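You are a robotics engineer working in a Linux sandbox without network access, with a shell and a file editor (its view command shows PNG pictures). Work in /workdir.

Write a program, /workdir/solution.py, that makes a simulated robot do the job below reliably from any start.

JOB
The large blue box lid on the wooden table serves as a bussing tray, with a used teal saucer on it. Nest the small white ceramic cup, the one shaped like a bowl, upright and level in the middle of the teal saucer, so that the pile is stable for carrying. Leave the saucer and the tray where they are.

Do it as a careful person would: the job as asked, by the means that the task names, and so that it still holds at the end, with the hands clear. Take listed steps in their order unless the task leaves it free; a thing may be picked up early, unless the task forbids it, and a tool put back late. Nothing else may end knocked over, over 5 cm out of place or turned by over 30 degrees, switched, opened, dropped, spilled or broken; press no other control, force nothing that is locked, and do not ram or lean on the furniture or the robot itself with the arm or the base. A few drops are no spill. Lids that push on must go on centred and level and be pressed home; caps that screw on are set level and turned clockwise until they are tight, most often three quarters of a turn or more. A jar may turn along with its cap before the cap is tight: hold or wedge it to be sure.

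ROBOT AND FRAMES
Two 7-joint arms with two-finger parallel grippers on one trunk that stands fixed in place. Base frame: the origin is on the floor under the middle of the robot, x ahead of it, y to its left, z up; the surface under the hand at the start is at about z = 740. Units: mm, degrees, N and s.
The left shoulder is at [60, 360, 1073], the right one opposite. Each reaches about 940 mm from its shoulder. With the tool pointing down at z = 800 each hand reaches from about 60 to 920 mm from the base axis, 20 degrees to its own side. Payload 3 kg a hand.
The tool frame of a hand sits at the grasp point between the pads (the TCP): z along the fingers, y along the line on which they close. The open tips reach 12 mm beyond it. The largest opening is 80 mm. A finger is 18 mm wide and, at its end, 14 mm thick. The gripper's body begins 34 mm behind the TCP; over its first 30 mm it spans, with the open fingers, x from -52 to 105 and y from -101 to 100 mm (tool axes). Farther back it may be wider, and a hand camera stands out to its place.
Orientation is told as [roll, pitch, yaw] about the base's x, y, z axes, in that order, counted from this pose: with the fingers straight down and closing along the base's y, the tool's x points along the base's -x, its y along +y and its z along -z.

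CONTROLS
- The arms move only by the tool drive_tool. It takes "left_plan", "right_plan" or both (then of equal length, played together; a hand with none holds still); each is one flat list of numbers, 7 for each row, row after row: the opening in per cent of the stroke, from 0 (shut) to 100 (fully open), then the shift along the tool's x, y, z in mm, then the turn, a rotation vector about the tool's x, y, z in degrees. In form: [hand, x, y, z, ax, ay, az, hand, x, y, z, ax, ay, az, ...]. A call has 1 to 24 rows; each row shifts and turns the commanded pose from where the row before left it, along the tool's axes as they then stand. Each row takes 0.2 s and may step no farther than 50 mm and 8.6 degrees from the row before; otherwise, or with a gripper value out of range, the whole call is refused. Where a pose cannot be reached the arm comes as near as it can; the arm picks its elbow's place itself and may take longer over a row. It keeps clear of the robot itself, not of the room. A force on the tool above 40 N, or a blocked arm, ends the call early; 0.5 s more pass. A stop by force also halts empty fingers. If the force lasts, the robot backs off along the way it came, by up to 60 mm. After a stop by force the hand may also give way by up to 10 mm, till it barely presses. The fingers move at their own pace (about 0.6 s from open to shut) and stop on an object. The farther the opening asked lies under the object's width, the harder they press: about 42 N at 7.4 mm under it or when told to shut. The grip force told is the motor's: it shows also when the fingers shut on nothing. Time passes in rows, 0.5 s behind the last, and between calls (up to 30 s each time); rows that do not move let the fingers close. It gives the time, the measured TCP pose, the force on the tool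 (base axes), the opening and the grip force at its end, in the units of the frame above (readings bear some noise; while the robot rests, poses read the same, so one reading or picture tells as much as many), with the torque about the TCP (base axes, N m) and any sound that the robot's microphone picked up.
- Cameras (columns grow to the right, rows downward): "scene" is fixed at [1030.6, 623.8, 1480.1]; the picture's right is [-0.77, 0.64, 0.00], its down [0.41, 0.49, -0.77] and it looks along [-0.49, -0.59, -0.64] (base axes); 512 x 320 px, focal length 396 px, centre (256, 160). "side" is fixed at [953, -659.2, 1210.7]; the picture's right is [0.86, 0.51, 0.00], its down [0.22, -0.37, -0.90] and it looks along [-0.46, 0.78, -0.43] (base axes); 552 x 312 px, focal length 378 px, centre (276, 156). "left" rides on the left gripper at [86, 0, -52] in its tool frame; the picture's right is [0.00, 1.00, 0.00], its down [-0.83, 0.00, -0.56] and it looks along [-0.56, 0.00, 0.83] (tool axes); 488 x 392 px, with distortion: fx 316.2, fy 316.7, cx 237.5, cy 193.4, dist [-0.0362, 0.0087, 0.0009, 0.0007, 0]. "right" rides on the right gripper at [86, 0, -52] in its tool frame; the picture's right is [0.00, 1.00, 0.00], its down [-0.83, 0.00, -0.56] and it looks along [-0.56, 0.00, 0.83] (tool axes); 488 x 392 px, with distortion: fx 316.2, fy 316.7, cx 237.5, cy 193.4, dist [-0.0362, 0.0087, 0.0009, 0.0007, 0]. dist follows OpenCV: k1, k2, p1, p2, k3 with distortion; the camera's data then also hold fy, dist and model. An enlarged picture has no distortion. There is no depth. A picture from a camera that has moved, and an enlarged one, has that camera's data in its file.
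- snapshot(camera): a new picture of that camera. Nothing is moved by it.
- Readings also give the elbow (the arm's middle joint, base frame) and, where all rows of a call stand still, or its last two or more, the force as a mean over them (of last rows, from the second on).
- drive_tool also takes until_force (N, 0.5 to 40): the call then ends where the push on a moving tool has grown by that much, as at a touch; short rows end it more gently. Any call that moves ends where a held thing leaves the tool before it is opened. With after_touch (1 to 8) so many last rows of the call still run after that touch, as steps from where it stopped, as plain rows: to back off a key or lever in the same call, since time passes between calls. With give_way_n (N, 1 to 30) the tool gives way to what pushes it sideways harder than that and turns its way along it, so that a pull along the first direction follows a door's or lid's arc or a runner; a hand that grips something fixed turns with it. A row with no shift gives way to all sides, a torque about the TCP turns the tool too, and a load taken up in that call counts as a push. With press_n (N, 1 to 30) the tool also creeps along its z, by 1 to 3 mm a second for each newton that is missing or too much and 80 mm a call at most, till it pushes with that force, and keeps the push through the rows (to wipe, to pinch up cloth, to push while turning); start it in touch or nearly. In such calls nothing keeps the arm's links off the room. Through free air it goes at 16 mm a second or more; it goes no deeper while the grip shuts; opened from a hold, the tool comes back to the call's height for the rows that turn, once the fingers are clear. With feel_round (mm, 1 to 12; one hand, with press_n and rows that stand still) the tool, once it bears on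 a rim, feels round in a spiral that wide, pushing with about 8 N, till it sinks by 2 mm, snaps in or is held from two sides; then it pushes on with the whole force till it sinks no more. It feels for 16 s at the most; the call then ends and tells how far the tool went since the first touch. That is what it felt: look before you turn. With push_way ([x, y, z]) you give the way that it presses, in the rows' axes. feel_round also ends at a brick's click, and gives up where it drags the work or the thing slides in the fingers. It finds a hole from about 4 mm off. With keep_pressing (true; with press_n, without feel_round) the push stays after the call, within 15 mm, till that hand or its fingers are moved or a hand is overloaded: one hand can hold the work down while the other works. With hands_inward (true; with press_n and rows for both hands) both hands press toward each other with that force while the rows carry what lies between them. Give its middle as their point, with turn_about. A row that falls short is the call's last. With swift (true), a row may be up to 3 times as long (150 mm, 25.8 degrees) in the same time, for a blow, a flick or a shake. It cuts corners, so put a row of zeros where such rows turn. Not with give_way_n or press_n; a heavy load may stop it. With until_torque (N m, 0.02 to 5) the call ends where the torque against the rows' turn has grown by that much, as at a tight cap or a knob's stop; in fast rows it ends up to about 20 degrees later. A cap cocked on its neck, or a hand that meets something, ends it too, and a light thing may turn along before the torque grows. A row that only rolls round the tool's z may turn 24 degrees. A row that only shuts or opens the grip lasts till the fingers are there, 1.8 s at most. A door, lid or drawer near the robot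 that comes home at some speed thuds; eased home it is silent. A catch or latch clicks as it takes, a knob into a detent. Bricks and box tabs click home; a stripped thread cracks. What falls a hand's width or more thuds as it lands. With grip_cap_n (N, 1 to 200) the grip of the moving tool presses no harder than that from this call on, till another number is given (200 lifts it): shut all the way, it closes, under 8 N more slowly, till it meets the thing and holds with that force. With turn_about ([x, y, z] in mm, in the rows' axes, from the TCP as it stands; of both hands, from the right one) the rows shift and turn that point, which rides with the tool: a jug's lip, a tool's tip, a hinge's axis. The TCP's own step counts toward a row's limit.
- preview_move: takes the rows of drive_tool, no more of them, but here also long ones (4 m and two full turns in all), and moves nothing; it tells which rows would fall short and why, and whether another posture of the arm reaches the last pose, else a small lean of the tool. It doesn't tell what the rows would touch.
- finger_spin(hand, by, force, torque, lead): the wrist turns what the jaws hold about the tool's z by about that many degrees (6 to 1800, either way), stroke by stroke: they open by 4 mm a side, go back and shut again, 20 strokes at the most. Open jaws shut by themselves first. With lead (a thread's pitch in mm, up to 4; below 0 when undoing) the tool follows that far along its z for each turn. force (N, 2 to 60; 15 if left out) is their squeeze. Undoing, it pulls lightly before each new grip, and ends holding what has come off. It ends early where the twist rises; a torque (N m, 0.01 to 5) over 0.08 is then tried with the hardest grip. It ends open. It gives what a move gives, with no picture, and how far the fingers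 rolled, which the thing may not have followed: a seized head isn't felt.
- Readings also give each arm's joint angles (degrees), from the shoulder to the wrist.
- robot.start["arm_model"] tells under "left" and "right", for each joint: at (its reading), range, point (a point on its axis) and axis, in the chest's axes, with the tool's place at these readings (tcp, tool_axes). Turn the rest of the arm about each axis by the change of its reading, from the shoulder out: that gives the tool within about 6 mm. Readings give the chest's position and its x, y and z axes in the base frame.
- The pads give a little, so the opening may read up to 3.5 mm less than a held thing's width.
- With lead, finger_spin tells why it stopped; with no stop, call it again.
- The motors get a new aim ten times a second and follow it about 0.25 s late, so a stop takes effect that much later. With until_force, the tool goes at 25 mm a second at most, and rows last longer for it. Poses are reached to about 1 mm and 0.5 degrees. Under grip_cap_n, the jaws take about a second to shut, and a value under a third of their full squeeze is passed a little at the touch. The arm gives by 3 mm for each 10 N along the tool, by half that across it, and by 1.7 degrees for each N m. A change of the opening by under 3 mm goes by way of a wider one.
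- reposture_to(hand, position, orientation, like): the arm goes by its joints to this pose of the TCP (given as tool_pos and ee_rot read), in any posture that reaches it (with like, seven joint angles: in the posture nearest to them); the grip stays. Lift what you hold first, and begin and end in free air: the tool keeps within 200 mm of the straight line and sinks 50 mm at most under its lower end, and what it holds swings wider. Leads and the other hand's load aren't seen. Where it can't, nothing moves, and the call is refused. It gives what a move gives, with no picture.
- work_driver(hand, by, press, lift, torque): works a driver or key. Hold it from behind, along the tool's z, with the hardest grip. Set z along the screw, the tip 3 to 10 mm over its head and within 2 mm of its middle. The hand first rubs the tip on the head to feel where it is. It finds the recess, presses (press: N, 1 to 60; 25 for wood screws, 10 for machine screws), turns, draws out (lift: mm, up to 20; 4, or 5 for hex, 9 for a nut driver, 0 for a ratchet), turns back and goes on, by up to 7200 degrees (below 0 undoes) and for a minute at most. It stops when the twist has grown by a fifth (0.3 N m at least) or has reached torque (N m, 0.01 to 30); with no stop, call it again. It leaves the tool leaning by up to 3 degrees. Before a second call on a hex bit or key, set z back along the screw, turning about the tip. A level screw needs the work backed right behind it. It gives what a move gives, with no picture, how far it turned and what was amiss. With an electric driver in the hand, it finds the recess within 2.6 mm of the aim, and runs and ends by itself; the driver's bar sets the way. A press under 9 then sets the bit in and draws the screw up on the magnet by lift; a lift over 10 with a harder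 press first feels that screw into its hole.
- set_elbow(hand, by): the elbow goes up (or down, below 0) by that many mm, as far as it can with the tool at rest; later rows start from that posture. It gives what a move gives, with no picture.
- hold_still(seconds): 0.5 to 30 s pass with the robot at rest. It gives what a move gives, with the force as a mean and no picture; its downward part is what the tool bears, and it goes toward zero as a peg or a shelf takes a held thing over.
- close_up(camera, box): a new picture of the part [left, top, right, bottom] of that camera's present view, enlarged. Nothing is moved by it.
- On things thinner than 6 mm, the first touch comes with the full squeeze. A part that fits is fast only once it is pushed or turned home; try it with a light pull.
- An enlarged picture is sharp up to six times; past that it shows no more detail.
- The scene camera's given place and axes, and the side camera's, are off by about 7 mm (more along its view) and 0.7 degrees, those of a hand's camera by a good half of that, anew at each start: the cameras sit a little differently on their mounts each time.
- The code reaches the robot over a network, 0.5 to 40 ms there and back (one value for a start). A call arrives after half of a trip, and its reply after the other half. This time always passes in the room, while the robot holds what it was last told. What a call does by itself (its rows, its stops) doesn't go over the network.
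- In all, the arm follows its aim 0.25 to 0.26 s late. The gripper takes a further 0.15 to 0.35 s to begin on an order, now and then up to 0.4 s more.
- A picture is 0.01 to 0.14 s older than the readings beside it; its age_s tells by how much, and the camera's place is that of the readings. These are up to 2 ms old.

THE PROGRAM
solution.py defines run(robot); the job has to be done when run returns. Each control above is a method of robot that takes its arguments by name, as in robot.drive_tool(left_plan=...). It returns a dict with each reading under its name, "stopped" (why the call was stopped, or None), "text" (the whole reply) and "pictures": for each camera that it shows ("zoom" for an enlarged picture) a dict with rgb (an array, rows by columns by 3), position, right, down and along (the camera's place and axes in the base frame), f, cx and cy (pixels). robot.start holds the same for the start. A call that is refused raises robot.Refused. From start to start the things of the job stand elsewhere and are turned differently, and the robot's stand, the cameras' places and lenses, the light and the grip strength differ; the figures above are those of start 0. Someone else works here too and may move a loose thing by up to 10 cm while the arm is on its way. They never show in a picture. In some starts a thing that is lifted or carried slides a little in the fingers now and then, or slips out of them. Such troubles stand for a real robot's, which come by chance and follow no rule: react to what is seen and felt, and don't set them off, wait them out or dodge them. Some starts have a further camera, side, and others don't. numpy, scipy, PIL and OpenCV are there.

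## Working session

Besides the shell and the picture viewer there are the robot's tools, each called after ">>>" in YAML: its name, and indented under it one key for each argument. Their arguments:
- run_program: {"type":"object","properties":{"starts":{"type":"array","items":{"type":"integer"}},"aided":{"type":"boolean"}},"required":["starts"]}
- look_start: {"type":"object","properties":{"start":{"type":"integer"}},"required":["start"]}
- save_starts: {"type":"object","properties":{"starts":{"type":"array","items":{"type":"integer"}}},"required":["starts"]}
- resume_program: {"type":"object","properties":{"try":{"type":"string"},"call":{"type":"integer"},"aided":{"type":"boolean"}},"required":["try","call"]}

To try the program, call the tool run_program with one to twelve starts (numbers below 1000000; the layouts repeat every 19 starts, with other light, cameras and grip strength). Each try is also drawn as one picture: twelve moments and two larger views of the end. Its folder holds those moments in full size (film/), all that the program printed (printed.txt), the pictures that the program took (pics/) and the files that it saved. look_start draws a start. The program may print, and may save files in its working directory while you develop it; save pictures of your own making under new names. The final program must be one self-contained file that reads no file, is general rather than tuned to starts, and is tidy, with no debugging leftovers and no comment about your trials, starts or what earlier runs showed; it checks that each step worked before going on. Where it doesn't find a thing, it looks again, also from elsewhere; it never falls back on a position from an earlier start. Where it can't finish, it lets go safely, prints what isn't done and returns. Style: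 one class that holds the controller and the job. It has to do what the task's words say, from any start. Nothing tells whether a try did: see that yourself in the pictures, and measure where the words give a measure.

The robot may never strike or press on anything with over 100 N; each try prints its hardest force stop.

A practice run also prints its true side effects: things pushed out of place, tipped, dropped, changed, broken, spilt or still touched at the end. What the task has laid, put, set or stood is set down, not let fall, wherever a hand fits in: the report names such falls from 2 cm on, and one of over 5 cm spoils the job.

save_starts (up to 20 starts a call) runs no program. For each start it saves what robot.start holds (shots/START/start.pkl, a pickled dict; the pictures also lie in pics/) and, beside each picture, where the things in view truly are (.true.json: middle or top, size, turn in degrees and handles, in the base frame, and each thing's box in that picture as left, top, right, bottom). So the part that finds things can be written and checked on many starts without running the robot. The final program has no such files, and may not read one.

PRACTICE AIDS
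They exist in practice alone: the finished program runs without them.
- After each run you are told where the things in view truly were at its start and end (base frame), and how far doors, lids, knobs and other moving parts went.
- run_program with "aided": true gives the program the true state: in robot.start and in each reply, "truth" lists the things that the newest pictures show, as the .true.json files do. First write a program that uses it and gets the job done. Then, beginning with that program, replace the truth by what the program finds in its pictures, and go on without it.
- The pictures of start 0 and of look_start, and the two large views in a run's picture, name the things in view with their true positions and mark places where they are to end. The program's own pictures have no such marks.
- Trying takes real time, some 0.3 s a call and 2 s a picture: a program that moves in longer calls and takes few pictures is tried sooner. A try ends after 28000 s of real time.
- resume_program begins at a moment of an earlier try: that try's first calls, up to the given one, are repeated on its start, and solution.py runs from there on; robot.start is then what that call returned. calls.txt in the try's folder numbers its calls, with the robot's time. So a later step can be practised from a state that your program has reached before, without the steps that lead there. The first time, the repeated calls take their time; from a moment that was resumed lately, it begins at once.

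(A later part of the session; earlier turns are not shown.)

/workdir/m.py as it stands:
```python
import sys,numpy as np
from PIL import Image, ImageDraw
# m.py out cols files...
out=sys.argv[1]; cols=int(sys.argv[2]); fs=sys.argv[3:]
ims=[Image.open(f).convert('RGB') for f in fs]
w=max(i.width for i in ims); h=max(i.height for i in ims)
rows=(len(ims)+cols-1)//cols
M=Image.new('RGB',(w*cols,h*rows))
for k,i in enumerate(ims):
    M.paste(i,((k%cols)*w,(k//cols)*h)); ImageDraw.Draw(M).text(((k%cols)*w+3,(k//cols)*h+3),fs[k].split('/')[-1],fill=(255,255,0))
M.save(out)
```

>>> run_program:
  starts: [1,4,6,8,9,10,16,18,3]

```text
start 1: the program ran to its end; ended at 69 s after 63 calls; force stops 0; side effects: none; picture: runs/010_start1/film.png
truly, at the start (base frame, mm): dip dish middle [760.0, 120.0, 765.0], turned 108.0 degrees; trinket dish middle [750.0, -200.0, 789.0], turned -90.0 degrees; box lid middle [750.0, -200.0, 758.0], turned -90.0 degrees; cream candle key middle [899.0, 270.0, 760.0], slid to -0.0 (shut 0.0, open 2.0); flameless candle middle [930.0, 270.0, 791.0], turned -90.0 degrees; flameless candle middle [950.0, 380.0, 806.0], turned -90.0 degrees; green candle key middle [920.0, 380.0, 760.0], slid to -0.0 (shut 0.0, open 2.0); top rail middle [980.0, -400.0, 957.0], turned 78.0 degrees
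truly, at the end (base frame, mm): dip dish middle [750.0, -200.0, 806.0], turned 74.0 degrees; trinket dish middle [750.0, -201.0, 789.0], turned -90.0 degrees; box lid middle [750.0, -200.0, 758.0], turned -90.0 degrees; top turn clip middle [900.0, -156.0, 757.0], turned to 0.0 degrees (shut 0.0, open 90.0)
truly, parts that move: cream candle key slides from 0 (shut) to 2 (open) mm: -0 at the start, -0 to -0 on the way, -0 at the end; green candle key slides from 0 (shut) to 2 (open) mm: -0 at the start, -0 to -0 on the way, -0 at the end; right turn clip turns from 0 (shut) to 90 (open) degrees: 0 at the start, 0 to 0 on the way, 0 at the end; top turn clip turns from 0 (shut) to 90 (open) degrees: 0 at the start, 0 to 0 on the way, 0 at the end; walnut frame easel leg turns from 0 (shut) to 32 (open) degrees: -0 at the start, -0 to -0 on the way, -0 at the end; left framing table drawer slides from 0 (shut) to 685 (open) mm: 0 at the start, 0 to 0 on the way, 0 at the end; left turn clip turns from 0 (shut) to 90 (open) degrees: 0 at the start, 0 to 0 on the way, 0 at the end; bottom turn clip turns from 0 (shut) to 90 (open) degrees: 0 at the start, 0 to 0 on the way, 0 at the end
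TEST drop at 160 0.0
The cup slipped out of the fingers.
The cup slipped out of the fingers.
The cup is 0.7 mm from the saucer's middle and tilts 0.9 degrees.
Done: the cup is nested in the saucer.

start 4: the program ran to its end; ended at 116 s after 99 calls; force stops 0; side effects: none; picture: runs/010_start4/film.png
truly, at the start (base frame, mm): dip dish middle [725.0, 263.0, 765.0], turned -53.0 degrees; trinket dish middle [700.0, -150.0, 789.0], turned -90.0 degrees; box lid middle [700.0, -150.0, 758.0], turned -90.0 degrees; top rail middle [930.0, -350.0, 957.0], turned 78.0 degrees; top turn clip middle [850.0, -106.0, 757.0], turned to 0.0 degrees (shut 0.0, open 90.0); cream candle key middle [850.0, 320.0, 760.0], slid to -0.0 (shut 0.0, open 2.0); glazed beach photo middle [930.0, -350.0, 853.0], turned 78.0 degrees; flameless candle middle [880.0, 320.0, 791.0], turned -90.0 degrees; floating frame middle [930.0, -350.0, 854.0], turned 78.0 degrees; flameless candle middle [900.0, 430.0, 806.0], turned -90.0 degrees; green candle key middle [870.0, 430.0, 760.0], slid to -0.0 (shut 0.0, open 2.0); left turn clip middle [948.0, -128.0, 757.0], turned to 0.0 degrees (shut 0.0, open 90.0); forest picture middle [945.0, -56.0, 753.0], turned -87.0 degrees; walnut frame middle [944.0, -56.0, 748.0], turned -87.0 degrees; walnut frame easel leg middle [964.0, -35.0, 758.0], turned to -0.0 degrees (shut 0.0, open 32.0); right turn clip middle [940.0, 16.0, 757.0], turned to 0.0 degrees (shut 0.0, open 90.0)
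truly, at the end (base frame, mm): dip dish middle [700.0, -151.0, 806.0], turned -52.0 degrees; trinket dish middle [700.0, -151.0, 789.0], turned -90.0 degrees; box lid middle [700.0, -152.0, 758.0], turned -90.0 degrees; top turn clip middle [850.0, -106.0, 757.0], turned to 0.0 degrees (shut 0.0, open 90.0)
truly, parts that move: top turn clip turns from 0 (shut) to 90 (open) degrees: 0 at the start, 0 to 0 on the way, 0 at the end; cream candle key slides from 0 (shut) to 2 (open) mm: -0 at the start, -0 to -0 on the way, -0 at the end; green candle key slides from 0 (shut) to 2 (open) mm: -0 at the start, -0 to -0 on the way, -0 at the end; left turn clip turns from 0 (shut) to 90 (open) degrees: 0 at the start, 0 to 0 on the way, 0 at the end; walnut frame easel leg turns from 0 (shut) to 32 (open) degrees: -0 at the start, -0 to -0 on the way, -0 at the end; right turn clip turns from 0 (shut) to 90 (open) degrees: 0 at the start, 0 to 0 on the way, 0 at the end; left framing table drawer slides from 0 (shut) to 685 (open) mm: 0 at the start, 0 to 0 on the way, 0 at the end; winding key turns from 0 (shut) to 360 (open) degrees: 0 at the start, 0 to 0 on the way, 0 at the end
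The rim is not between the fingers; looking again.
The cup slid in the fingers; standing it down for a new hold.
TEST drop at 195 0.1
The cup slipped out of the fingers.
The cup is 1.3 mm from the saucer's middle and tilts 1.0 degrees.
Done: the cup is nested in the saucer.

start 6: the program ran to its end; ended at 100 s after 87 calls; force stops 0; side effects: none; picture: runs/010_start6/film.png
truly, at the start (base frame, mm): dip dish middle [844.0, 27.0, 765.0], turned -161.0 degrees; trinket dish middle [800.0, -250.0, 789.0], turned -90.0 degrees; box lid middle [800.0, -250.0, 758.0], turned -90.0 degrees
truly, at the end (base frame, mm): dip dish middle [799.0, -251.0, 806.0], turned 161.0 degrees; trinket dish middle [799.0, -251.0, 789.0], turned -91.0 degrees; box lid middle [800.0, -250.0, 758.0], turned -90.0 degrees; top turn clip middle [950.0, -206.0, 757.0], turned to 0.0 degrees (shut 0.0, open 90.0)
truly, parts that move: cream candle key slides from 0 (shut) to 2 (open) mm: -0 at the start, -0 to -0 on the way, -0 at the end; right turn clip turns from 0 (shut) to 90 (open) degrees: 0 at the start, 0 to 0 on the way, 0 at the end; top turn clip turns from 0 (shut) to 90 (open) degrees: 0 at the start, 0 to 0 on the way, 0 at the end; green candle key slides from 0 (shut) to 2 (open) mm: -0 at the start, -0 to -0 on the way, -0 at the end; walnut frame easel leg turns from 0 (shut) to 32 (open) degrees: -0 at the start, -0 to -0 on the way, -0 at the end; left framing table drawer slides from 0 (shut) to 685 (open) mm: 0 at the start, 0 to 0 on the way, 0 at the end; left turn clip turns from 0 (shut) to 90 (open) degrees: 0 at the start, 0 to 0 on the way, 0 at the end; bottom turn clip turns from 0 (shut) to 90 (open) degrees: 0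 at the start, 0 to 0 on the way, 0 at the end
The cup slid in the fingers; standing it down for a new hold.
TEST drop at 40 0.0
The cup slipped out of the fingers.
The cup slipped out of the fingers.
The cup is 0.6 mm from the saucer's middle and tilts 0.6 degrees.
Done: the cup is nested in the saucer.

start 8: the program ran to its end; ended at 994 s after 468 calls; force stops 0; side effects: none; picture: runs/010_start8/film.png
truly, at the start (base frame, mm): dip dish middle [738.0, 61.0, 765.0], turned -143.0 degrees; trinket dish middle [700.0, -200.0, 789.0], turned -90.0 degrees; box lid middle [700.0, -200.0, 758.0], turned -90.0 degrees; top rail middle [930.0, -400.0, 957.0], turned 78.0 degrees; glazed beach photo middle [930.0, -400.0, 853.0], turned 78.0 degrees; cream candle key middle [849.0, 270.0, 760.0], slid to -0.0 (shut 0.0, open 2.0); floating frame middle [930.0, -400.0, 854.0], turned 78.0 degrees; flameless candle middle [880.0, 270.0, 791.0], turned -90.0 degrees; top turn clip middle [850.0, -156.0, 757.0], turned to 0.0 degrees (shut 0.0, open 90.0); flameless candle middle [900.0, 380.0, 806.0], turned -90.0 degrees
truly, at the end (base frame, mm): dip dish middle [707.0, -118.0, 812.0], turned -165.0 degrees; trinket dish middle [700.0, -200.0, 789.0], turned -90.0 degrees; box lid middle [700.0, -200.0, 758.0], turned -90.0 degrees; top turn clip middle [850.0, -156.0, 757.0], turned to 0.0 degrees (shut 0.0, open 90.0); left turn clip middle [948.0, -178.0, 757.0], turned to 0.0 degrees (shut 0.0, open 90.0); forest picture middle [945.0, -106.0, 753.0], turned -87.0 degrees; walnut frame middle [944.0, -106.0, 748.0], turned -87.0 degrees; right turn clip middle [940.0, -34.0, 757.0], turned to 0.0 degrees (shut 0.0, open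 90.0); walnut frame easel leg middle [964.0, -85.0, 758.0], turned to -0.0 degrees (shut 0.0, open 32.0); glazed beach photo middle [930.0, -400.0, 853.0], turned 78.0 degrees; top rail middle [930.0, -400.0, 957.0], turned 78.0 degrees; floating frame middle [930.0, -400.0, 854.0], turned 78.0 degrees; autumn print middle [920.0, 100.0, 741.0]; bottom turn clip middle [1042.0, -131.0, 757.0], turned to 0.0 degrees (shut 0.0, open 90.0)
truly, parts that move: cream candle key slides from 0 (shut) to 2 (open) mm: -0 at the start, -0 to -0 on the way, -0 at the end; top turn clip turns from 0 (shut) to 90 (open) degrees: 0 at the start, 0 to 0 on the way, 0 at the end; right turn clip turns from 0 (shut) to 90 (open) degrees: 0 at the start, 0 to 0 on the way, 0 at the end; walnut frame easel leg turns from 0 (shut) to 32 (open) degrees: -0 at the start, -0 to -0 on the way, -0 at the end; left turn clip turns from 0 (shut) to 90 (open) degrees: 0 at the start, 0 to 0 on the way, 0 at the end; bottom turn clip turns from 0 (shut) to 90 (open) degrees: 0 at the start, 0 to 0 on the way, 0 at the end; left framing table drawer slides from 0 (shut) to 685 (open) mm: 0 at the start, 0 to 0 on the way, 0 at the end; green candle key slides from 0 (shut) to 2 (open) mm: -0 at the start, -0 to -0 on the way, -0 at the end
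The rim is not between the fingers; looking again.
TEST drop at 70 0.0
The cup slipped out of the fingers.
The cup is not where it was; looking again.
The cup is not where it was; looking again.
The cup is not where it was; looking again.
The cup is not where it was; looking again.
The cup is not where it was; looking again.
The cup is not where it was; looking again.
The cup is not where it was; looking again.
The cup is not where it was; looking again.
The cup is not where it was; looking again.
The cup is not where it was; looking again.
The cup is not where it was; looking again.
The cup is not where it was; looking again.
The cup is not where it was; looking again.
The cup is not where it was; looking again.
The cup is not where it was; looking again.
The cup is not where it was; looking again.
The cup is not where it was; looking again.
The cup is not where it was; looking again.
The cup is not where it was; looking again.
The cup is not where it was; looking again.
The cup is not where it was; looking again.
The cup is not where it was; looking again.
Not done: the cup is not nested in the saucer, as the cup did not get to sit in the saucer.

start 9: the program ran to its end; ended at 99 s after 86 calls; force stops 0; side effects: none; picture: runs/010_start9/film.png
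truly, at the start (base frame, mm): dip dish middle [755.0, 333.0, 765.0], turned -163.0 degrees; trinket dish middle [800.0, -200.0, 789.0], turned -90.0 degrees; box lid middle [800.0, -200.0, 758.0], turned -90.0 degrees
truly, at the end (base frame, mm): dip dish middle [800.0, -204.0, 806.0], turned 154.0 degrees; trinket dish middle [800.0, -204.0, 789.0], turned -92.0 degrees; box lid middle [800.0, -200.0, 758.0], turned -90.0 degrees; top turn clip middle [950.0, -156.0, 757.0], turned to 0.0 degrees (shut 0.0, open 90.0)
truly, parts that move: cream candle key slides from 0 (shut) to 2 (open) mm: -0 at the start, -0 to -0 on the way, -0 at the end; green candle key slides from 0 (shut) to 2 (open) mm: -0 at the start, -0 to -0 on the way, -0 at the end; left framing table drawer slides from 0 (shut) to 685 (open) mm: 0 at the start, 0 to 0 on the way, 0 at the end; top turn clip turns from 0 (shut) to 90 (open) degrees: 0 at the start, 0 to 0 on the way, 0 at the end; right turn clip turns from 0 (shut) to 90 (open) degrees: 0 at the start, 0 to 0 on the way, 0 at the end; walnut frame easel leg turns from 0 (shut) to 32 (open) degrees: -0 at the start, -0 to -0 on the way, -0 at the end; left turn clip turns from 0 (shut) to 90 (open) degrees: 0 at the start, 0 to 0 on the way, 0 at the end; bottom turn clip turns from 0 (shut) to 90 (open) degrees: 0 at the start, 0 to 0 on the way, 0 at the end
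TEST drop at 85 0.0
The cup slipped out of the fingers.
The cup is 0.8 mm from the saucer's middle and tilts 0.9 degrees.
Done: the cup is nested in the saucer.

start 10: the program ran to its end; ended at 132 s after 107 calls; force stops 0; side effects: none; picture: runs/010_start10/film.png
truly, at the start (base frame, mm): dip dish middle [675.0, 196.0, 765.0], turned -88.0 degrees; trinket dish middle [750.0, -250.0, 789.0], turned -90.0 degrees; box lid middle [750.0, -250.0, 758.0], turned -90.0 degrees; top turn clip middle [900.0, -206.0, 757.0], turned to 0.0 degrees (shut 0.0, open 90.0)
truly, at the end (base frame, mm): dip dish middle [750.0, -255.0, 806.0], turned -132.0 degrees; trinket dish middle [750.0, -255.0, 789.0], turned -88.0 degrees; box lid middle [750.0, -250.0, 758.0], turned -90.0 degrees; top turn clip middle [900.0, -206.0, 757.0], turned to 0.0 degrees (shut 0.0, open 90.0)
truly, parts that move: top turn clip turns from 0 (shut) to 90 (open) degrees: 0 at the start, 0 to 0 on the way, 0 at the end; cream candle key slides from 0 (shut) to 2 (open) mm: -0 at the start, -0 to -0 on the way, -0 at the end; green candle key slides from 0 (shut) to 2 (open) mm: -0 at the start, -0 to -0 on the way, -0 at the end; left framing table drawer slides from 0 (shut) to 685 (open) mm: 0 at the start, 0 to 0 on the way, 0 at the end; walnut frame easel leg turns from 0 (shut) to 32 (open) degrees: -0 at the start, -0 to -0 on the way, -0 at the end; right turn clip turns from 0 (shut) to 90 (open) degrees: 0 at the start, 0 to 0 on the way, 0 at the end
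The rim is not between the fingers; looking again.
TEST drop at 100 0.0
The cup slipped out of the fingers.
The cup is 102.3 mm from the saucer's middle and tilts 2.3 degrees.
The cup is 0.7 mm from the saucer's middle and tilts 0.5 degrees.
Done: the cup is nested in the saucer.

start 16: the program ran to its end; ended at 689 s after 281 calls; force stops 0; side effects: candle dish tipped; picture: runs/010_start16/film.png
truly, at the start (base frame, mm): dip dish middle [730.0, 76.0, 765.0], turned 100.0 degrees; trinket dish middle [800.0, -250.0, 789.0], turned -90.0 degrees
truly, at the end (base frame, mm): dip dish middle [802.0, -54.0, 778.0], turned 102.0 degrees; trinket dish middle [800.0, -250.0, 789.0], turned -90.0 degrees; box lid middle [800.0, -251.0, 758.0], turned -90.0 degrees; top turn clip middle [950.0, -206.0, 757.0], turned to 0.0 degrees (shut 0.0, open 90.0); right turn clip middle [1040.0, -85.0, 757.0], turned to 0.0 degrees (shut 0.0, open 90.0); autumn print middle [1020.0, 50.0, 741.0]; forest picture middle [1045.0, -156.0, 753.0], turned -87.0 degrees; walnut frame middle [1044.0, -156.0, 748.0], turned -87.0 degrees; walnut frame easel leg middle [1064.0, -135.0, 758.0], turned to -0.0 degrees (shut 0.0, open 32.0); left turn clip middle [1048.0, -228.0, 757.0], turned to 0.0 degrees (shut 0.0, open 90.0); cream candle key middle [949.0, 220.0, 760.0], slid to -0.0 (shut 0.0, open 2.0); flameless candle middle [980.0, 220.0, 791.0], turned -90.0 degrees
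truly, parts that move: cream candle key slides from 0 (shut) to 2 (open) mm: -0 at the start, -0 to -0 on the way, -0 at the end; top turn clip turns from 0 (shut) to 90 (open) degrees: 0 at the start, 0 to 0 on the way, 0 at the end; right turn clip turns from 0 (shut) to 90 (open) degrees: 0 at the start, 0 to 0 on the way, 0 at the end; green candle key slides from 0 (shut) to 2 (open) mm: -0 at the start, -0 to -0 on the way, -0 at the end; walnut frame easel leg turns from 0 (shut) to 32 (open) degrees: -0 at the start, -0 to -0 on the way, -0 at the end; left framing table drawer slides from 0 (shut) to 685 (open) mm: 0 at the start, 0 to 0 on the way, 0 at the end; left turn clip turns from 0 (shut) to 90 (open) degrees: 0 at the start, 0 to 0 on the way, 0 at the end; bottom turn clip turns from 0 (shut) to 90 (open) degrees: 0 at the start, 0 to 0 on the way, 0 at the end
TEST drop at 175 0.0
The cup slipped out of the fingers.
The cup is not where it was; looking again.
The cup is not where it was; looking again.
The cup is not where it was; looking again.
The cup is not where it was; looking again.
The cup is not where it was; looking again.
The cup is not where it was; looking again.
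The cup is not where it was; looking again.
The cup is not where it was; looking again.
The cup is not where it was; looking again.
The cup is not where it was; looking again.
The cup is not where it was; looking again.
The cup is not where it was; looking again.
The cup is not where it was; looking again.
The cup is not where it was; looking again.
The cup is not where it was; looking again.
The cup is not where it was; looking again.
The cup is not where it was; looking again.
The cup is not where it was; looking again.
The cup is not where it was; looking again.
The cup is not where it was; looking again.
The cup is not where it was; looking again.
The cup is not where it was; looking again.
The cup is not where it was; looking again.
Not done: the cup is not nested in the saucer, as the cup did not get to sit in the saucer.

start 18: the program ran to its end; ended at 89 s after 74 calls; force stops 0; side effects: none; picture: runs/010_start18/film.png
truly, at the start (base frame, mm): dip dish middle [691.0, 418.0, 765.0], turned -7.0 degrees; trinket dish middle [700.0, -150.0, 789.0], turned -90.0 degrees; cream candle key middle [849.0, 320.0, 760.0], slid to -0.0 (shut 0.0, open 2.0); green candle key middle [869.0, 430.0, 760.0], slid to -0.0 (shut 0.0, open 2.0); flameless candle middle [880.0, 320.0, 791.0], turned -90.0 degrees; flameless candle middle [900.0, 430.0, 806.0], turned -90.0 degrees; box lid middle [700.0, -150.0, 758.0], turned -90.0 degrees
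truly, at the end (base frame, mm): dip dish middle [700.0, -150.0, 806.0], turned -54.0 degrees; trinket dish middle [700.0, -150.0, 789.0], turned -90.0 degrees; box lid middle [700.0, -150.0, 758.0], turned -90.0 degrees; top turn clip middle [850.0, -106.0, 757.0], turned to 0.0 degrees (shut 0.0, open 90.0)
truly, parts that move: cream candle key slides from 0 (shut) to 2 (open) mm: -0 at the start, -0 to -0 on the way, -0 at the end; green candle key slides from 0 (shut) to 2 (open) mm: -0 at the start, -0 to -0 on the way, -0 at the end; second hand turns from 0 (shut) to 360 (open) degrees: -0 at the start, -0 to -0 on the way, -0 at the end; hour hand turns from 0 (shut) to 360 (open) degrees: -0 at the start, -0 to -0 on the way, -0 at the end; left framing table drawer slides from 0 (shut) to 685 (open) mm: 0 at the start, 0 to 0 on the way, 0 at the end; top turn clip turns from 0 (shut) to 90 (open) degrees: 0 at the start, 0 to 0 on the way, 0 at the end; right turn clip turns from 0 (shut) to 90 (open) degrees: 0 at the start, 0 to 0 on the way, 0 at the end; walnut frame easel leg turns from 0 (shut) to 32 (open) degrees: -0 at the start, -0 to -0 on the way, -0 at the end
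TEST drop at 145 0.0
The cup slipped out of the fingers.
The cup is 0.8 mm from the saucer's middle and tilts 1.5 degrees.
Done: the cup is nested in the saucer.

start 3: the program ran to its end; ended at 1037 s after 497 calls; force stops 0; side effects: none; picture: runs/010_start3/film.png
truly, at the start (base frame, mm): dip dish middle [763.0, 349.0, 765.0], turned -167.0 degrees; trinket dish middle [800.0, -200.0, 789.0], turned -90.0 degrees; box lid middle [800.0, -200.0, 758.0], turned -90.0 degrees; top turn clip middle [950.0, -156.0, 757.0], turned to 0.0 degrees (shut 0.0, open 90.0)
truly, at the end (base frame, mm): dip dish middle [790.0, -120.0, 813.0], turned 165.0 degrees; trinket dish middle [800.0, -199.0, 789.0], turned -90.0 degrees; box lid middle [800.0, -200.0, 758.0], turned -90.0 degrees; top turn clip middle [950.0, -156.0, 757.0], turned to 0.0 degrees (shut 0.0, open 90.0); forest picture middle [1045.0, -106.0, 753.0], turned -87.0 degrees; walnut frame middle [1044.0, -106.0, 748.0], turned -87.0 degrees; left turn clip middle [1048.0, -177.0, 757.0], turned to 0.0 degrees (shut 0.0, open 90.0); right turn clip middle [1040.0, -34.0, 757.0], turned to 0.0 degrees (shut 0.0, open 90.0); walnut frame easel leg middle [1064.0, -85.0, 758.0], turned to -0.0 degrees (shut 0.0, open 32.0); autumn print middle [1020.0, 100.0, 741.0]; top rail middle [1030.0, -400.0, 957.0], turned 78.0 degrees; glazed beach photo middle [1030.0, -400.0, 853.0], turned 78.0 degrees; floating frame middle [1030.0, -400.0, 854.0], turned 78.0 degrees; bottom turn clip middle [1142.0, -131.0, 757.0], turned to 0.0 degrees (shut 0.0, open 90.0)
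truly, parts that move: top turn clip turns from 0 (shut) to 90 (open) degrees: 0 at the start, 0 to 0 on the way, 0 at the end; cream candle key slides from 0 (shut) to 2 (open) mm: -0 at the start, -0 to -0 on the way, -0 at the end; green candle key slides from 0 (shut) to 2 (open) mm: -0 at the start, -0 to -0 on the way, -0 at the end; left framing table drawer slides from 0 (shut) to 685 (open) mm: 0 at the start, 0 to 0 on the way, 0 at the end; right turn clip turns from 0 (shut) to 90 (open) degrees: 0 at the start, 0 to 0 on the way, 0 at the end; walnut frame easel leg turns from 0 (shut) to 32 (open) degrees: -0 at the start, -0 to -0 on the way, -0 at the end; left turn clip turns from 0 (shut) to 90 (open) degrees: 0 at the start, 0 to 0 on the way, 0 at the end; bottom turn clip turns from 0 (shut) to 90 (open) degrees: 0 at the start, 0 to 0 on the way, 0 at the end
TEST drop at 55 0.0
The cup slipped out of the fingers.
The cup is not where it was; looking again.
The cup is not where it was; looking again.
The cup is not where it was; looking again.
The cup is not where it was; looking again.
The cup is not where it was; looking again.
The cup is not where it was; looking again.
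The cup is not where it was; looking again.
The cup is not where it was; looking again.
The cup is not where it was; looking again.
The cup is not where it was; looking again.
The cup is not where it was; looking again.
The cup is not where it was; looking again.
The cup is not where it was; looking again.
The cup is not where it was; looking again.
The cup is not where it was; looking again.
The cup is not where it was; looking again.
The cup is not where it was; looking again.
The cup is not where it was; looking again.
The cup is not where it was; looking again.
The cup is not where it was; looking again.
The cup is not where it was; looking again.
The cup is not where it was; looking again.
Not done: the cup is not nested in the saucer, as the cup did not get to sit in the saucer.
```

```bash
cd /workdir && for s in 8 16 3; do echo == $s; grep -v "^move\|^feel None" runs/010_start$s/dbg.txt | grep -A5 "^held" | tail -6 | cut -c1-150;  grep "^inspect" runs/010_start$s/dbg.txt | tail -3 | cut -c1-150; ls runs/010_start$s/pics | grep png | sed -n 15,50p | tr '\n' ' '; echo; done; for s in 1 6; do echo == $s; grep "^inspect\|^held\|^hover\|^cres" runs/010_start$s/dbg.txt | cut -c1-120; done
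```

```text
== 8
held 0.82 [ 0.4 -1.1  0.5] 1.0 4.2
inspect right [ 718.9 -126.9  809.1] None [ 700.7 -203.7] 91.5
inspect right [ 718.8 -126.4  809.3] None [ 700.7 -203.7] 136.4
inspect right [ 718.3 -126.   810.4] None [ 700.7 -203.7] 187.4
inspect right [ 719.6 -127.9  807.8] None [ 700.7 -203.7] 233.2
inspect right [ 718.  -125.3  811. ] None [ 700.7 -203.7] 285.3
inspect right [ 718.3 -125.5  810.9] None [ 700.7 -203.7] 910.5
inspect right [ 718.8 -126.7  809. ] None [ 700.7 -203.7] 952.1
inspect right [ 717.1 -123.8  814.4] None [ 700.7 -203.7] 994.4
019_right.png 020_scene.png 021_side.png 027_right.png 030_right.png 033_right.png 034_scene.png 035_side.png 041_right.png 044_right.png 047_right.png 048_scene.png 049_side.png 051_right.png 056_scene.png 059_right.png 060_left.png 062_right.png 063_zoom.png 067_left.png 071_right.png 072_zoom.png 077_left.png 078_zoom.png 082_right.png 083_left.png 085_right.png 089_left.png 093_right.png 094_zoom.png 103_left.png 104_zoom.png 109_right.png 110_left.png 112_right.png 116_left.png 
== 16
held 0.71 [ 0.7 -1.1 -0.8] 1.3 2.9
inspect right [796.7 -38.1 801.1] None [ 799.4 -250.3] 63.0
inspect right [796.6 -37.7 801.5] None [ 799.4 -250.3] 85.5
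inspect right [796.6 -37.9 801.1] None [ 799.4 -250.3] 108.0
inspect right [796.4 -37.8 801.3] None [ 799.4 -250.3] 130.8
inspect right [797.8 -40.1 799.4] None [ 799.4 -250.3] 173.2
inspect right [796.4 -37.7 801. ] None [ 799.4 -250.3] 637.3
inspect right [796.7 -38.  800.9] None [ 799.4 -250.3] 663.5
inspect right [796.9 -37.8 801.2] None [ 799.4 -250.3] 689.2
017_right.png 018_scene.png 019_side.png 025_right.png 028_right.png 031_right.png 032_scene.png 033_side.png 038_scene.png 041_right.png 042_left.png 044_right.png 048_left.png 049_zoom.png 054_right.png 055_left.png 056_right.png 060_left.png 061_zoom.png 065_right.png 066_left.png 068_right.png 072_left.png 073_zoom.png 077_right.png 078_left.png 080_right.png 084_left.png 085_zoom.png 089_right.png 090_left.png 092_right.png 096_left.png 097_zoom.png 101_right.png 102_zoom.png 
== 3
held 0.99 [-0.1 -0.   0.3] 0.2 2.6
inspect right [ 786.3 -104.   834. ] None [ 795.3 -201.9] 108.6
inspect right [ 786.3 -104.3  833.7] None [ 795.3 -201.9] 150.7
inspect right [ 786.6 -104.3  833.5] None [ 795.3 -201.9] 195.6
inspect right [ 786.2 -104.2  833.9] None [ 795.3 -201.9] 243.4
inspect right [ 786.2 -104.3  834. ] None [ 795.3 -201.9] 300.6
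inspect right [ 786.5 -104.3  833.7] None [ 795.3 -201.9] 945.2
inspect right [ 786.2 -104.1  834. ] None [ 795.3 -201.9] 985.5
inspect right [ 786.7 -104.6  833.6] None [ 795.3 -201.9] 1036.5
016_left.png 017_scene.png 018_side.png 024_left.png 027_left.png 030_left.png 031_scene.png 032_side.png 037_left.png 041_right.png 043_right.png 045_right.png 046_right.png 048_scene.png 049_side.png 055_right.png 058_right.png 059_scene.png 060_side.png 062_right.png 067_scene.png 070_right.png 071_left.png 073_right.png 077_left.png 083_right.png 084_zoom.png 089_left.png 090_zoom.png 094_right.png 095_left.png 097_right.png 103_left.png 107_right.png 108_zoom.png 112_left.png 
== 1
inspect right [766.1 122.9 781.3] (([760.6, 119.2, 789. ]), (1.4)) [ 741.9 -206.9] 18.6
held 0.95 [ 0.9 -1.5 -0. ] 1.7 4.0
held 1.0 [ 0.9 -1.5 -0.4] 1.7 4.0
inspect right [745.6 -50.1 825.8] (([745.5, -50.3, 825.4]), (2.1)) [ 741.9 -206.9] 42.9
held 1.0 [ 1.1 -2.4 -0.9] 2.5 2.8
held 0.94 [ 1.  -2.5 -0.6] 2.6 2.8
inspect right [ 750.6 -201.7  831.3] (([ 750.4, -201.7,  831.2]), (0.9)) [ 741.9 -206.9] 63.3
crescent 0.32 [ 750.4 -202.4  800.2] [ 751.  -201.3  782.2]
== 6
inspect left [840.1  26.4 794.1] (([842.5,  27.6, 788.9]), (1.1)) [ 793.6 -250.1] 13.8
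held 1.0 [-0.5 -0.9  0.1] 0.7 2.6
held 0.15 [-0.6 -0.4  1.8] 0.4 2.1
inspect right [798.9   6.3 788.6] (([799.8,   6.2, 788.8]), (0.4)) [ 793.6 -250.1] 48.0
held 0.97 [-0.1  0.3 -0.3] 0.1 2.7
held 0.95 [-0.1  0.3  0.1] 0.3 2.7
inspect right [ 791.1 -208.4  839.5] (([ 791.1, -208.2,  838.8]), (11.4)) [ 793.6 -250.1] 72.5
crescent 0.14 [ 798.5 -217.   800. ] [ 788.9 -198.8  790.8]
held 0.98 [-0.   0.7 -0.6] 0.4 2.9
inspect right [ 799.  -250.5  830.7] (([ 798.7, -250.5,  830.4]), (0.6)) [ 793.6 -250.1] 94.6
crescent 0.28 [ 798.4 -251.   800.1] [ 798.6 -250.   781.4]
```

```bash
cd /workdir && python m.py /tmp/a.png 3 runs/010_start8/pics/056_scene.png runs/010_start8/pics/059_right.png runs/010_start8/pics/082_right.png runs/010_start16/pics/038_scene.png runs/010_start16/pics/041_right.png runs/010_start16/pics/054_right.png runs/010_start3/pics/067_scene.png runs/010_start3/pics/070_right.png runs/010_start3/pics/094_right.png
```

```text
(no output)
```

View /tmp/a.png

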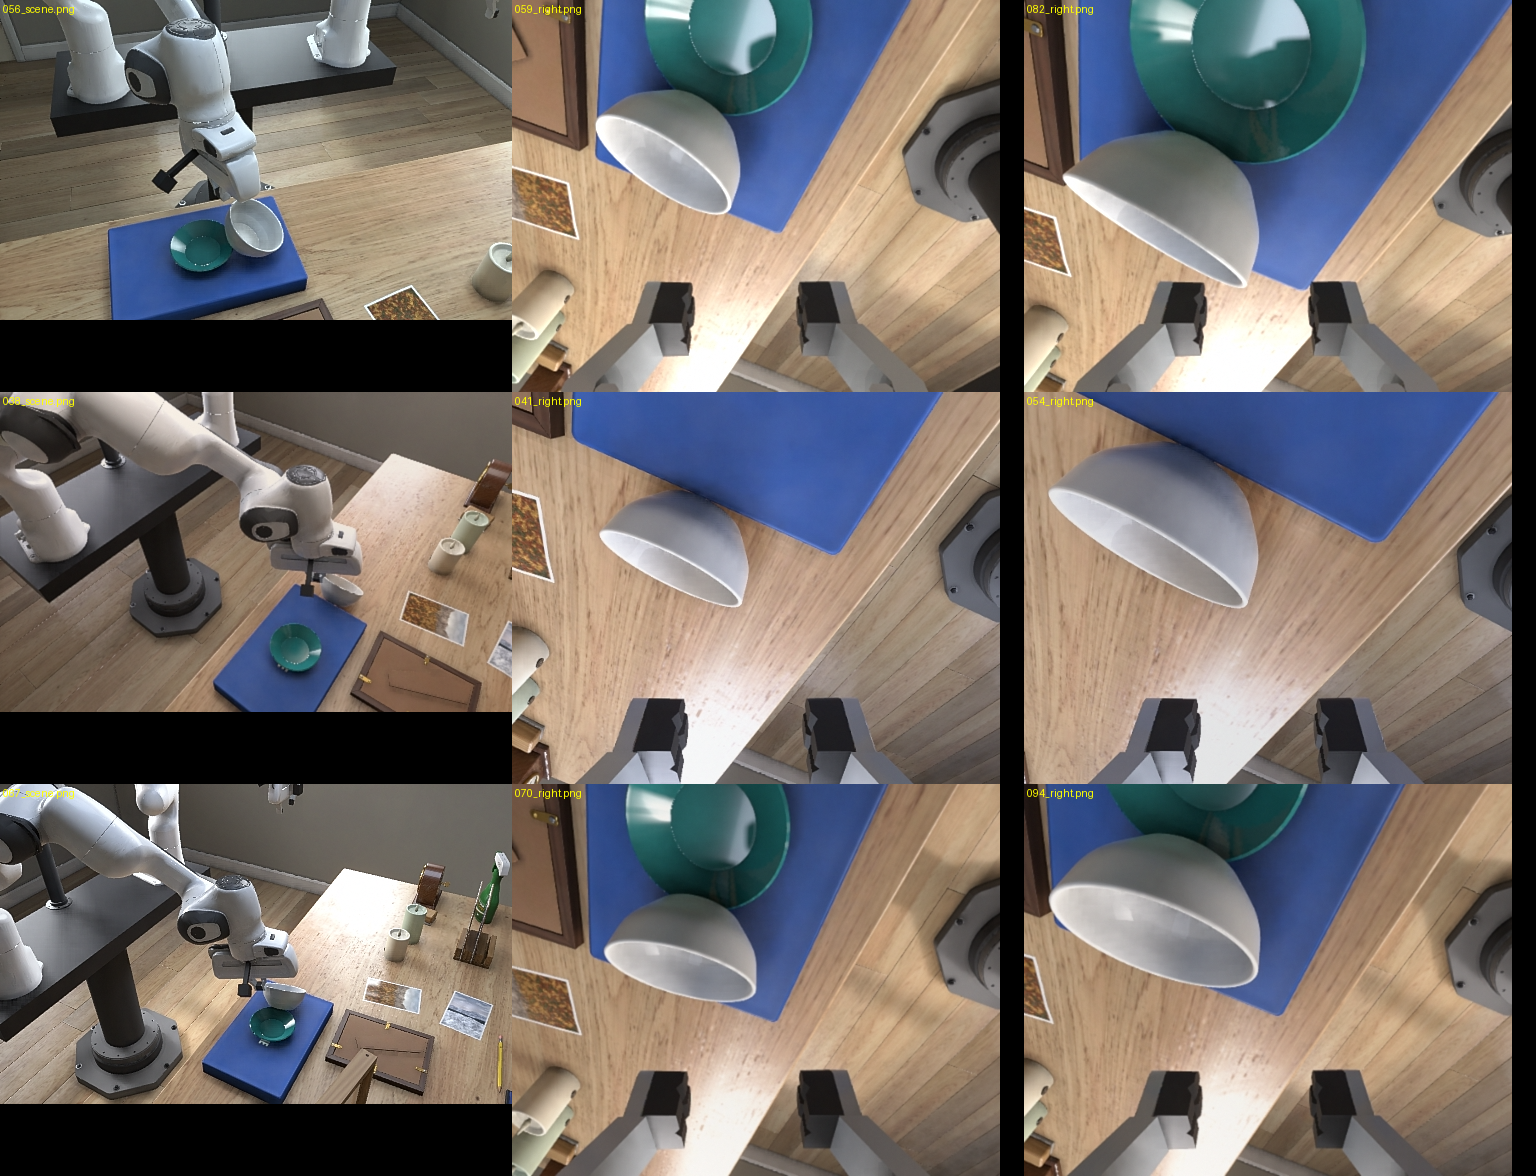

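```bash
cd /workdir && for s in 1 6; do echo == $s; grep -v "^roll\|^move off" runs/010_start$s/dbg.txt | tail -10 | cut -c1-200; done; tail -14 runs/010_start1/calls.txt | cut -c1-200; grep -h "^inspect\|^hover\|^cres" runs/010_start{9,10,18,4}/dbg.txt | cut -c1-110
```

```text
== 1
held 1.0 [ 0.9 -1.5 -0.4] 1.7 4.0
inspect right [745.6 -50.1 825.8] (([745.5, -50.3, 825.4]), (2.1)) [ 741.9 -206.9] 42.9
feel None [ 0.8 -1.2 -0.1] [-0.4, 0.0, -0.5]
open 0.76 [-1.2 -2.9  1.2] [ 0.6 -1.2 -0. ]
held 1.0 [ 1.1 -2.4 -0.9] 2.5 2.8
held 0.94 [ 1.  -2.5 -0.6] 2.6 2.8
move stopped right stopped in row 9 (right hand): the held thing left the tool; the commanded pose is now the measured one [ 691. -217.  869.]
inspect right [ 750.6 -201.7  831.3] (([ 750.4, -201.7,  831.2]), (0.9)) [ 741.9 -206.9] 63.3
crescent 0.32 [ 750.4 -202.4  800.2] [ 751.  -201.3  782.2]
last [ 748.1 -202.6  831.6]
== 6
held 0.95 [-0.1  0.3  0.1] 0.3 2.7
inspect right [ 791.1 -208.4  839.5] (([ 791.1, -208.2,  838.8]), (11.4)) [ 793.6 -250.1] 72.5
crescent 0.14 [ 798.5 -217.   800. ] [ 788.9 -198.8  790.8]
feel None [-0.9 -0.1  0.7] [-0.1, 0.2, -0.3]
open 0.69 [-2.8  0.1  1.7] [-0.8 -0.3  0.8]
held 0.98 [-0.   0.7 -0.6] 0.4 2.9
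move stopped right stopped in row 6 (right hand): the held thing left the tool; the commanded pose is now the measured one [ 744. -257.  868.]
inspect right [ 799.  -250.5  830.7] (([ 798.7, -250.5,  830.4]), (0.6)) [ 793.6 -250.1] 94.6
crescent 0.28 [ 798.4 -251.   800.1] [ 798.6 -250.   781.4]
last [ 796.6 -250.4  831.2]
50 51.3 s drive_tool
51 52.8 s drive_tool
52 52.9 s snapshot
53 54.5 s drive_tool
54 54.6 s snapshot
55 57.5 s drive_tool
56 59.2 s drive_tool
57 61.3 s drive_tool
58 61.3 s snapshot
59 63.3 s drive_tool
60 63.3 s snapshot
61 68.1 s drive_tool
62 68.1 s snapshot
63 68.7 s close_up
inspect left [747.7 337.8 794.3] (([753.7, 333.7, 788.8]), (1.5)) [ 792.2 -200.9] 10.9
inspect right [795.5  62.4 788.9] (([796.4,  62.1, 788.8]), (0.9)) [ 792.2 -200.9] 47.1
inspect right [786.4 -88.  823.9] (([786.7, -88.4, 823.7]), (0.9)) [ 792.2 -200.9] 71.5
hover 0.48 [ 799.7 -203.4  799. ] [ 791.6 -202.   826.3]
inspect right [ 799.5 -202.8  830.1] (([ 799.6, -202.8,  830. ]), (0.9)) [ 799.7 -203.4] 93.2
crescent 0.33 [ 799.1 -203.5  799.7] [ 799.5 -202.1  781. ]
inspect right [669.1 198.8 787.1] (([675.8, 195.7, 789.6]), (0.7)) [ 746.7 -248.4] 15.5
inspect left [682.3 250.6 789.6] (([681.2, 251.7, 789.4]), (0.5)) [ 746.7 -248.4] 45.0
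inspect right [748.5  15.8 789.6] (([749.2,  14.4, 789.4]), (0.7)) [ 746.7 -248.4] 78.8
inspect right [ 750.3 -148.6  826.4] (([ 750.3, -148.4,  826.1]), (2.3)) [ 746.7 -248.4] 102.4
crescent 0.51 [ 750.5 -250.8  799.8] [ 750.6 -150.4  777.1]
hover 0.49 [ 750.6 -254.9  799.9] [ 750.2 -251.1  827.1]
inspect right [ 751.1 -256.   830.9] (([ 751.1, -256. ,  830.8]), (0.5)) [ 750.6 -254.9] 123.3
crescent 0.34 [ 751.  -256.8  800.3] [ 751.4 -256.4  781.8]
inspect left [689.  422.4 793.3] (([689.3, 418.7, 788.4]), (1.5)) [ 696.3 -148.5] 11.4
inspect right [695.1  -0.9 824.6] (([695.8,  -2.3, 824.9]), (2.7)) [ 696.3 -148.5] 56.9
hover 0.51 [ 699.5 -150.9  799. ] [ 694.3 -147.7  827.7]
inspect right [ 699.4 -149.9  830.2] (([ 699.5, -150. ,  830.2]), (1.5)) [ 699.5 -150.9] 83.2
crescent 0.32 [ 699.3 -150.8  800. ] [ 699.9 -148.7  781.2]
inspect left [723.5 262.7 796.4] (([724.9, 262.4, 788.5]), (0.8)) [ 697.1 -149.4] 14.4
inspect left [738.1 351.9 787.5] (([737.7, 353.6, 788.7]), (0.8)) [ 697.1 -149.4] 27.8
inspect right [699.4 110.2 788.6] (([699.5, 110.3, 789.4]), (1.0)) [ 697.1 -149.4] 62.2
inspect right [696.2  59.5 793.1] (([696.1,  59.6, 793.2]), (7.7)) [ 697.1 -149.4] 84.5
hover 0.47 [ 700.2 -152.5  799.8] [ 699.  -150.4  820. ]
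inspect right [ 700.3 -151.4  830.3] (([ 700.2, -151.4,  830.2]), (1.0)) [ 700.2 -152.5] 111.2
crescent 0.34 [ 699.8 -152.6  800.2] [ 700.6 -150.7  781.3]
```

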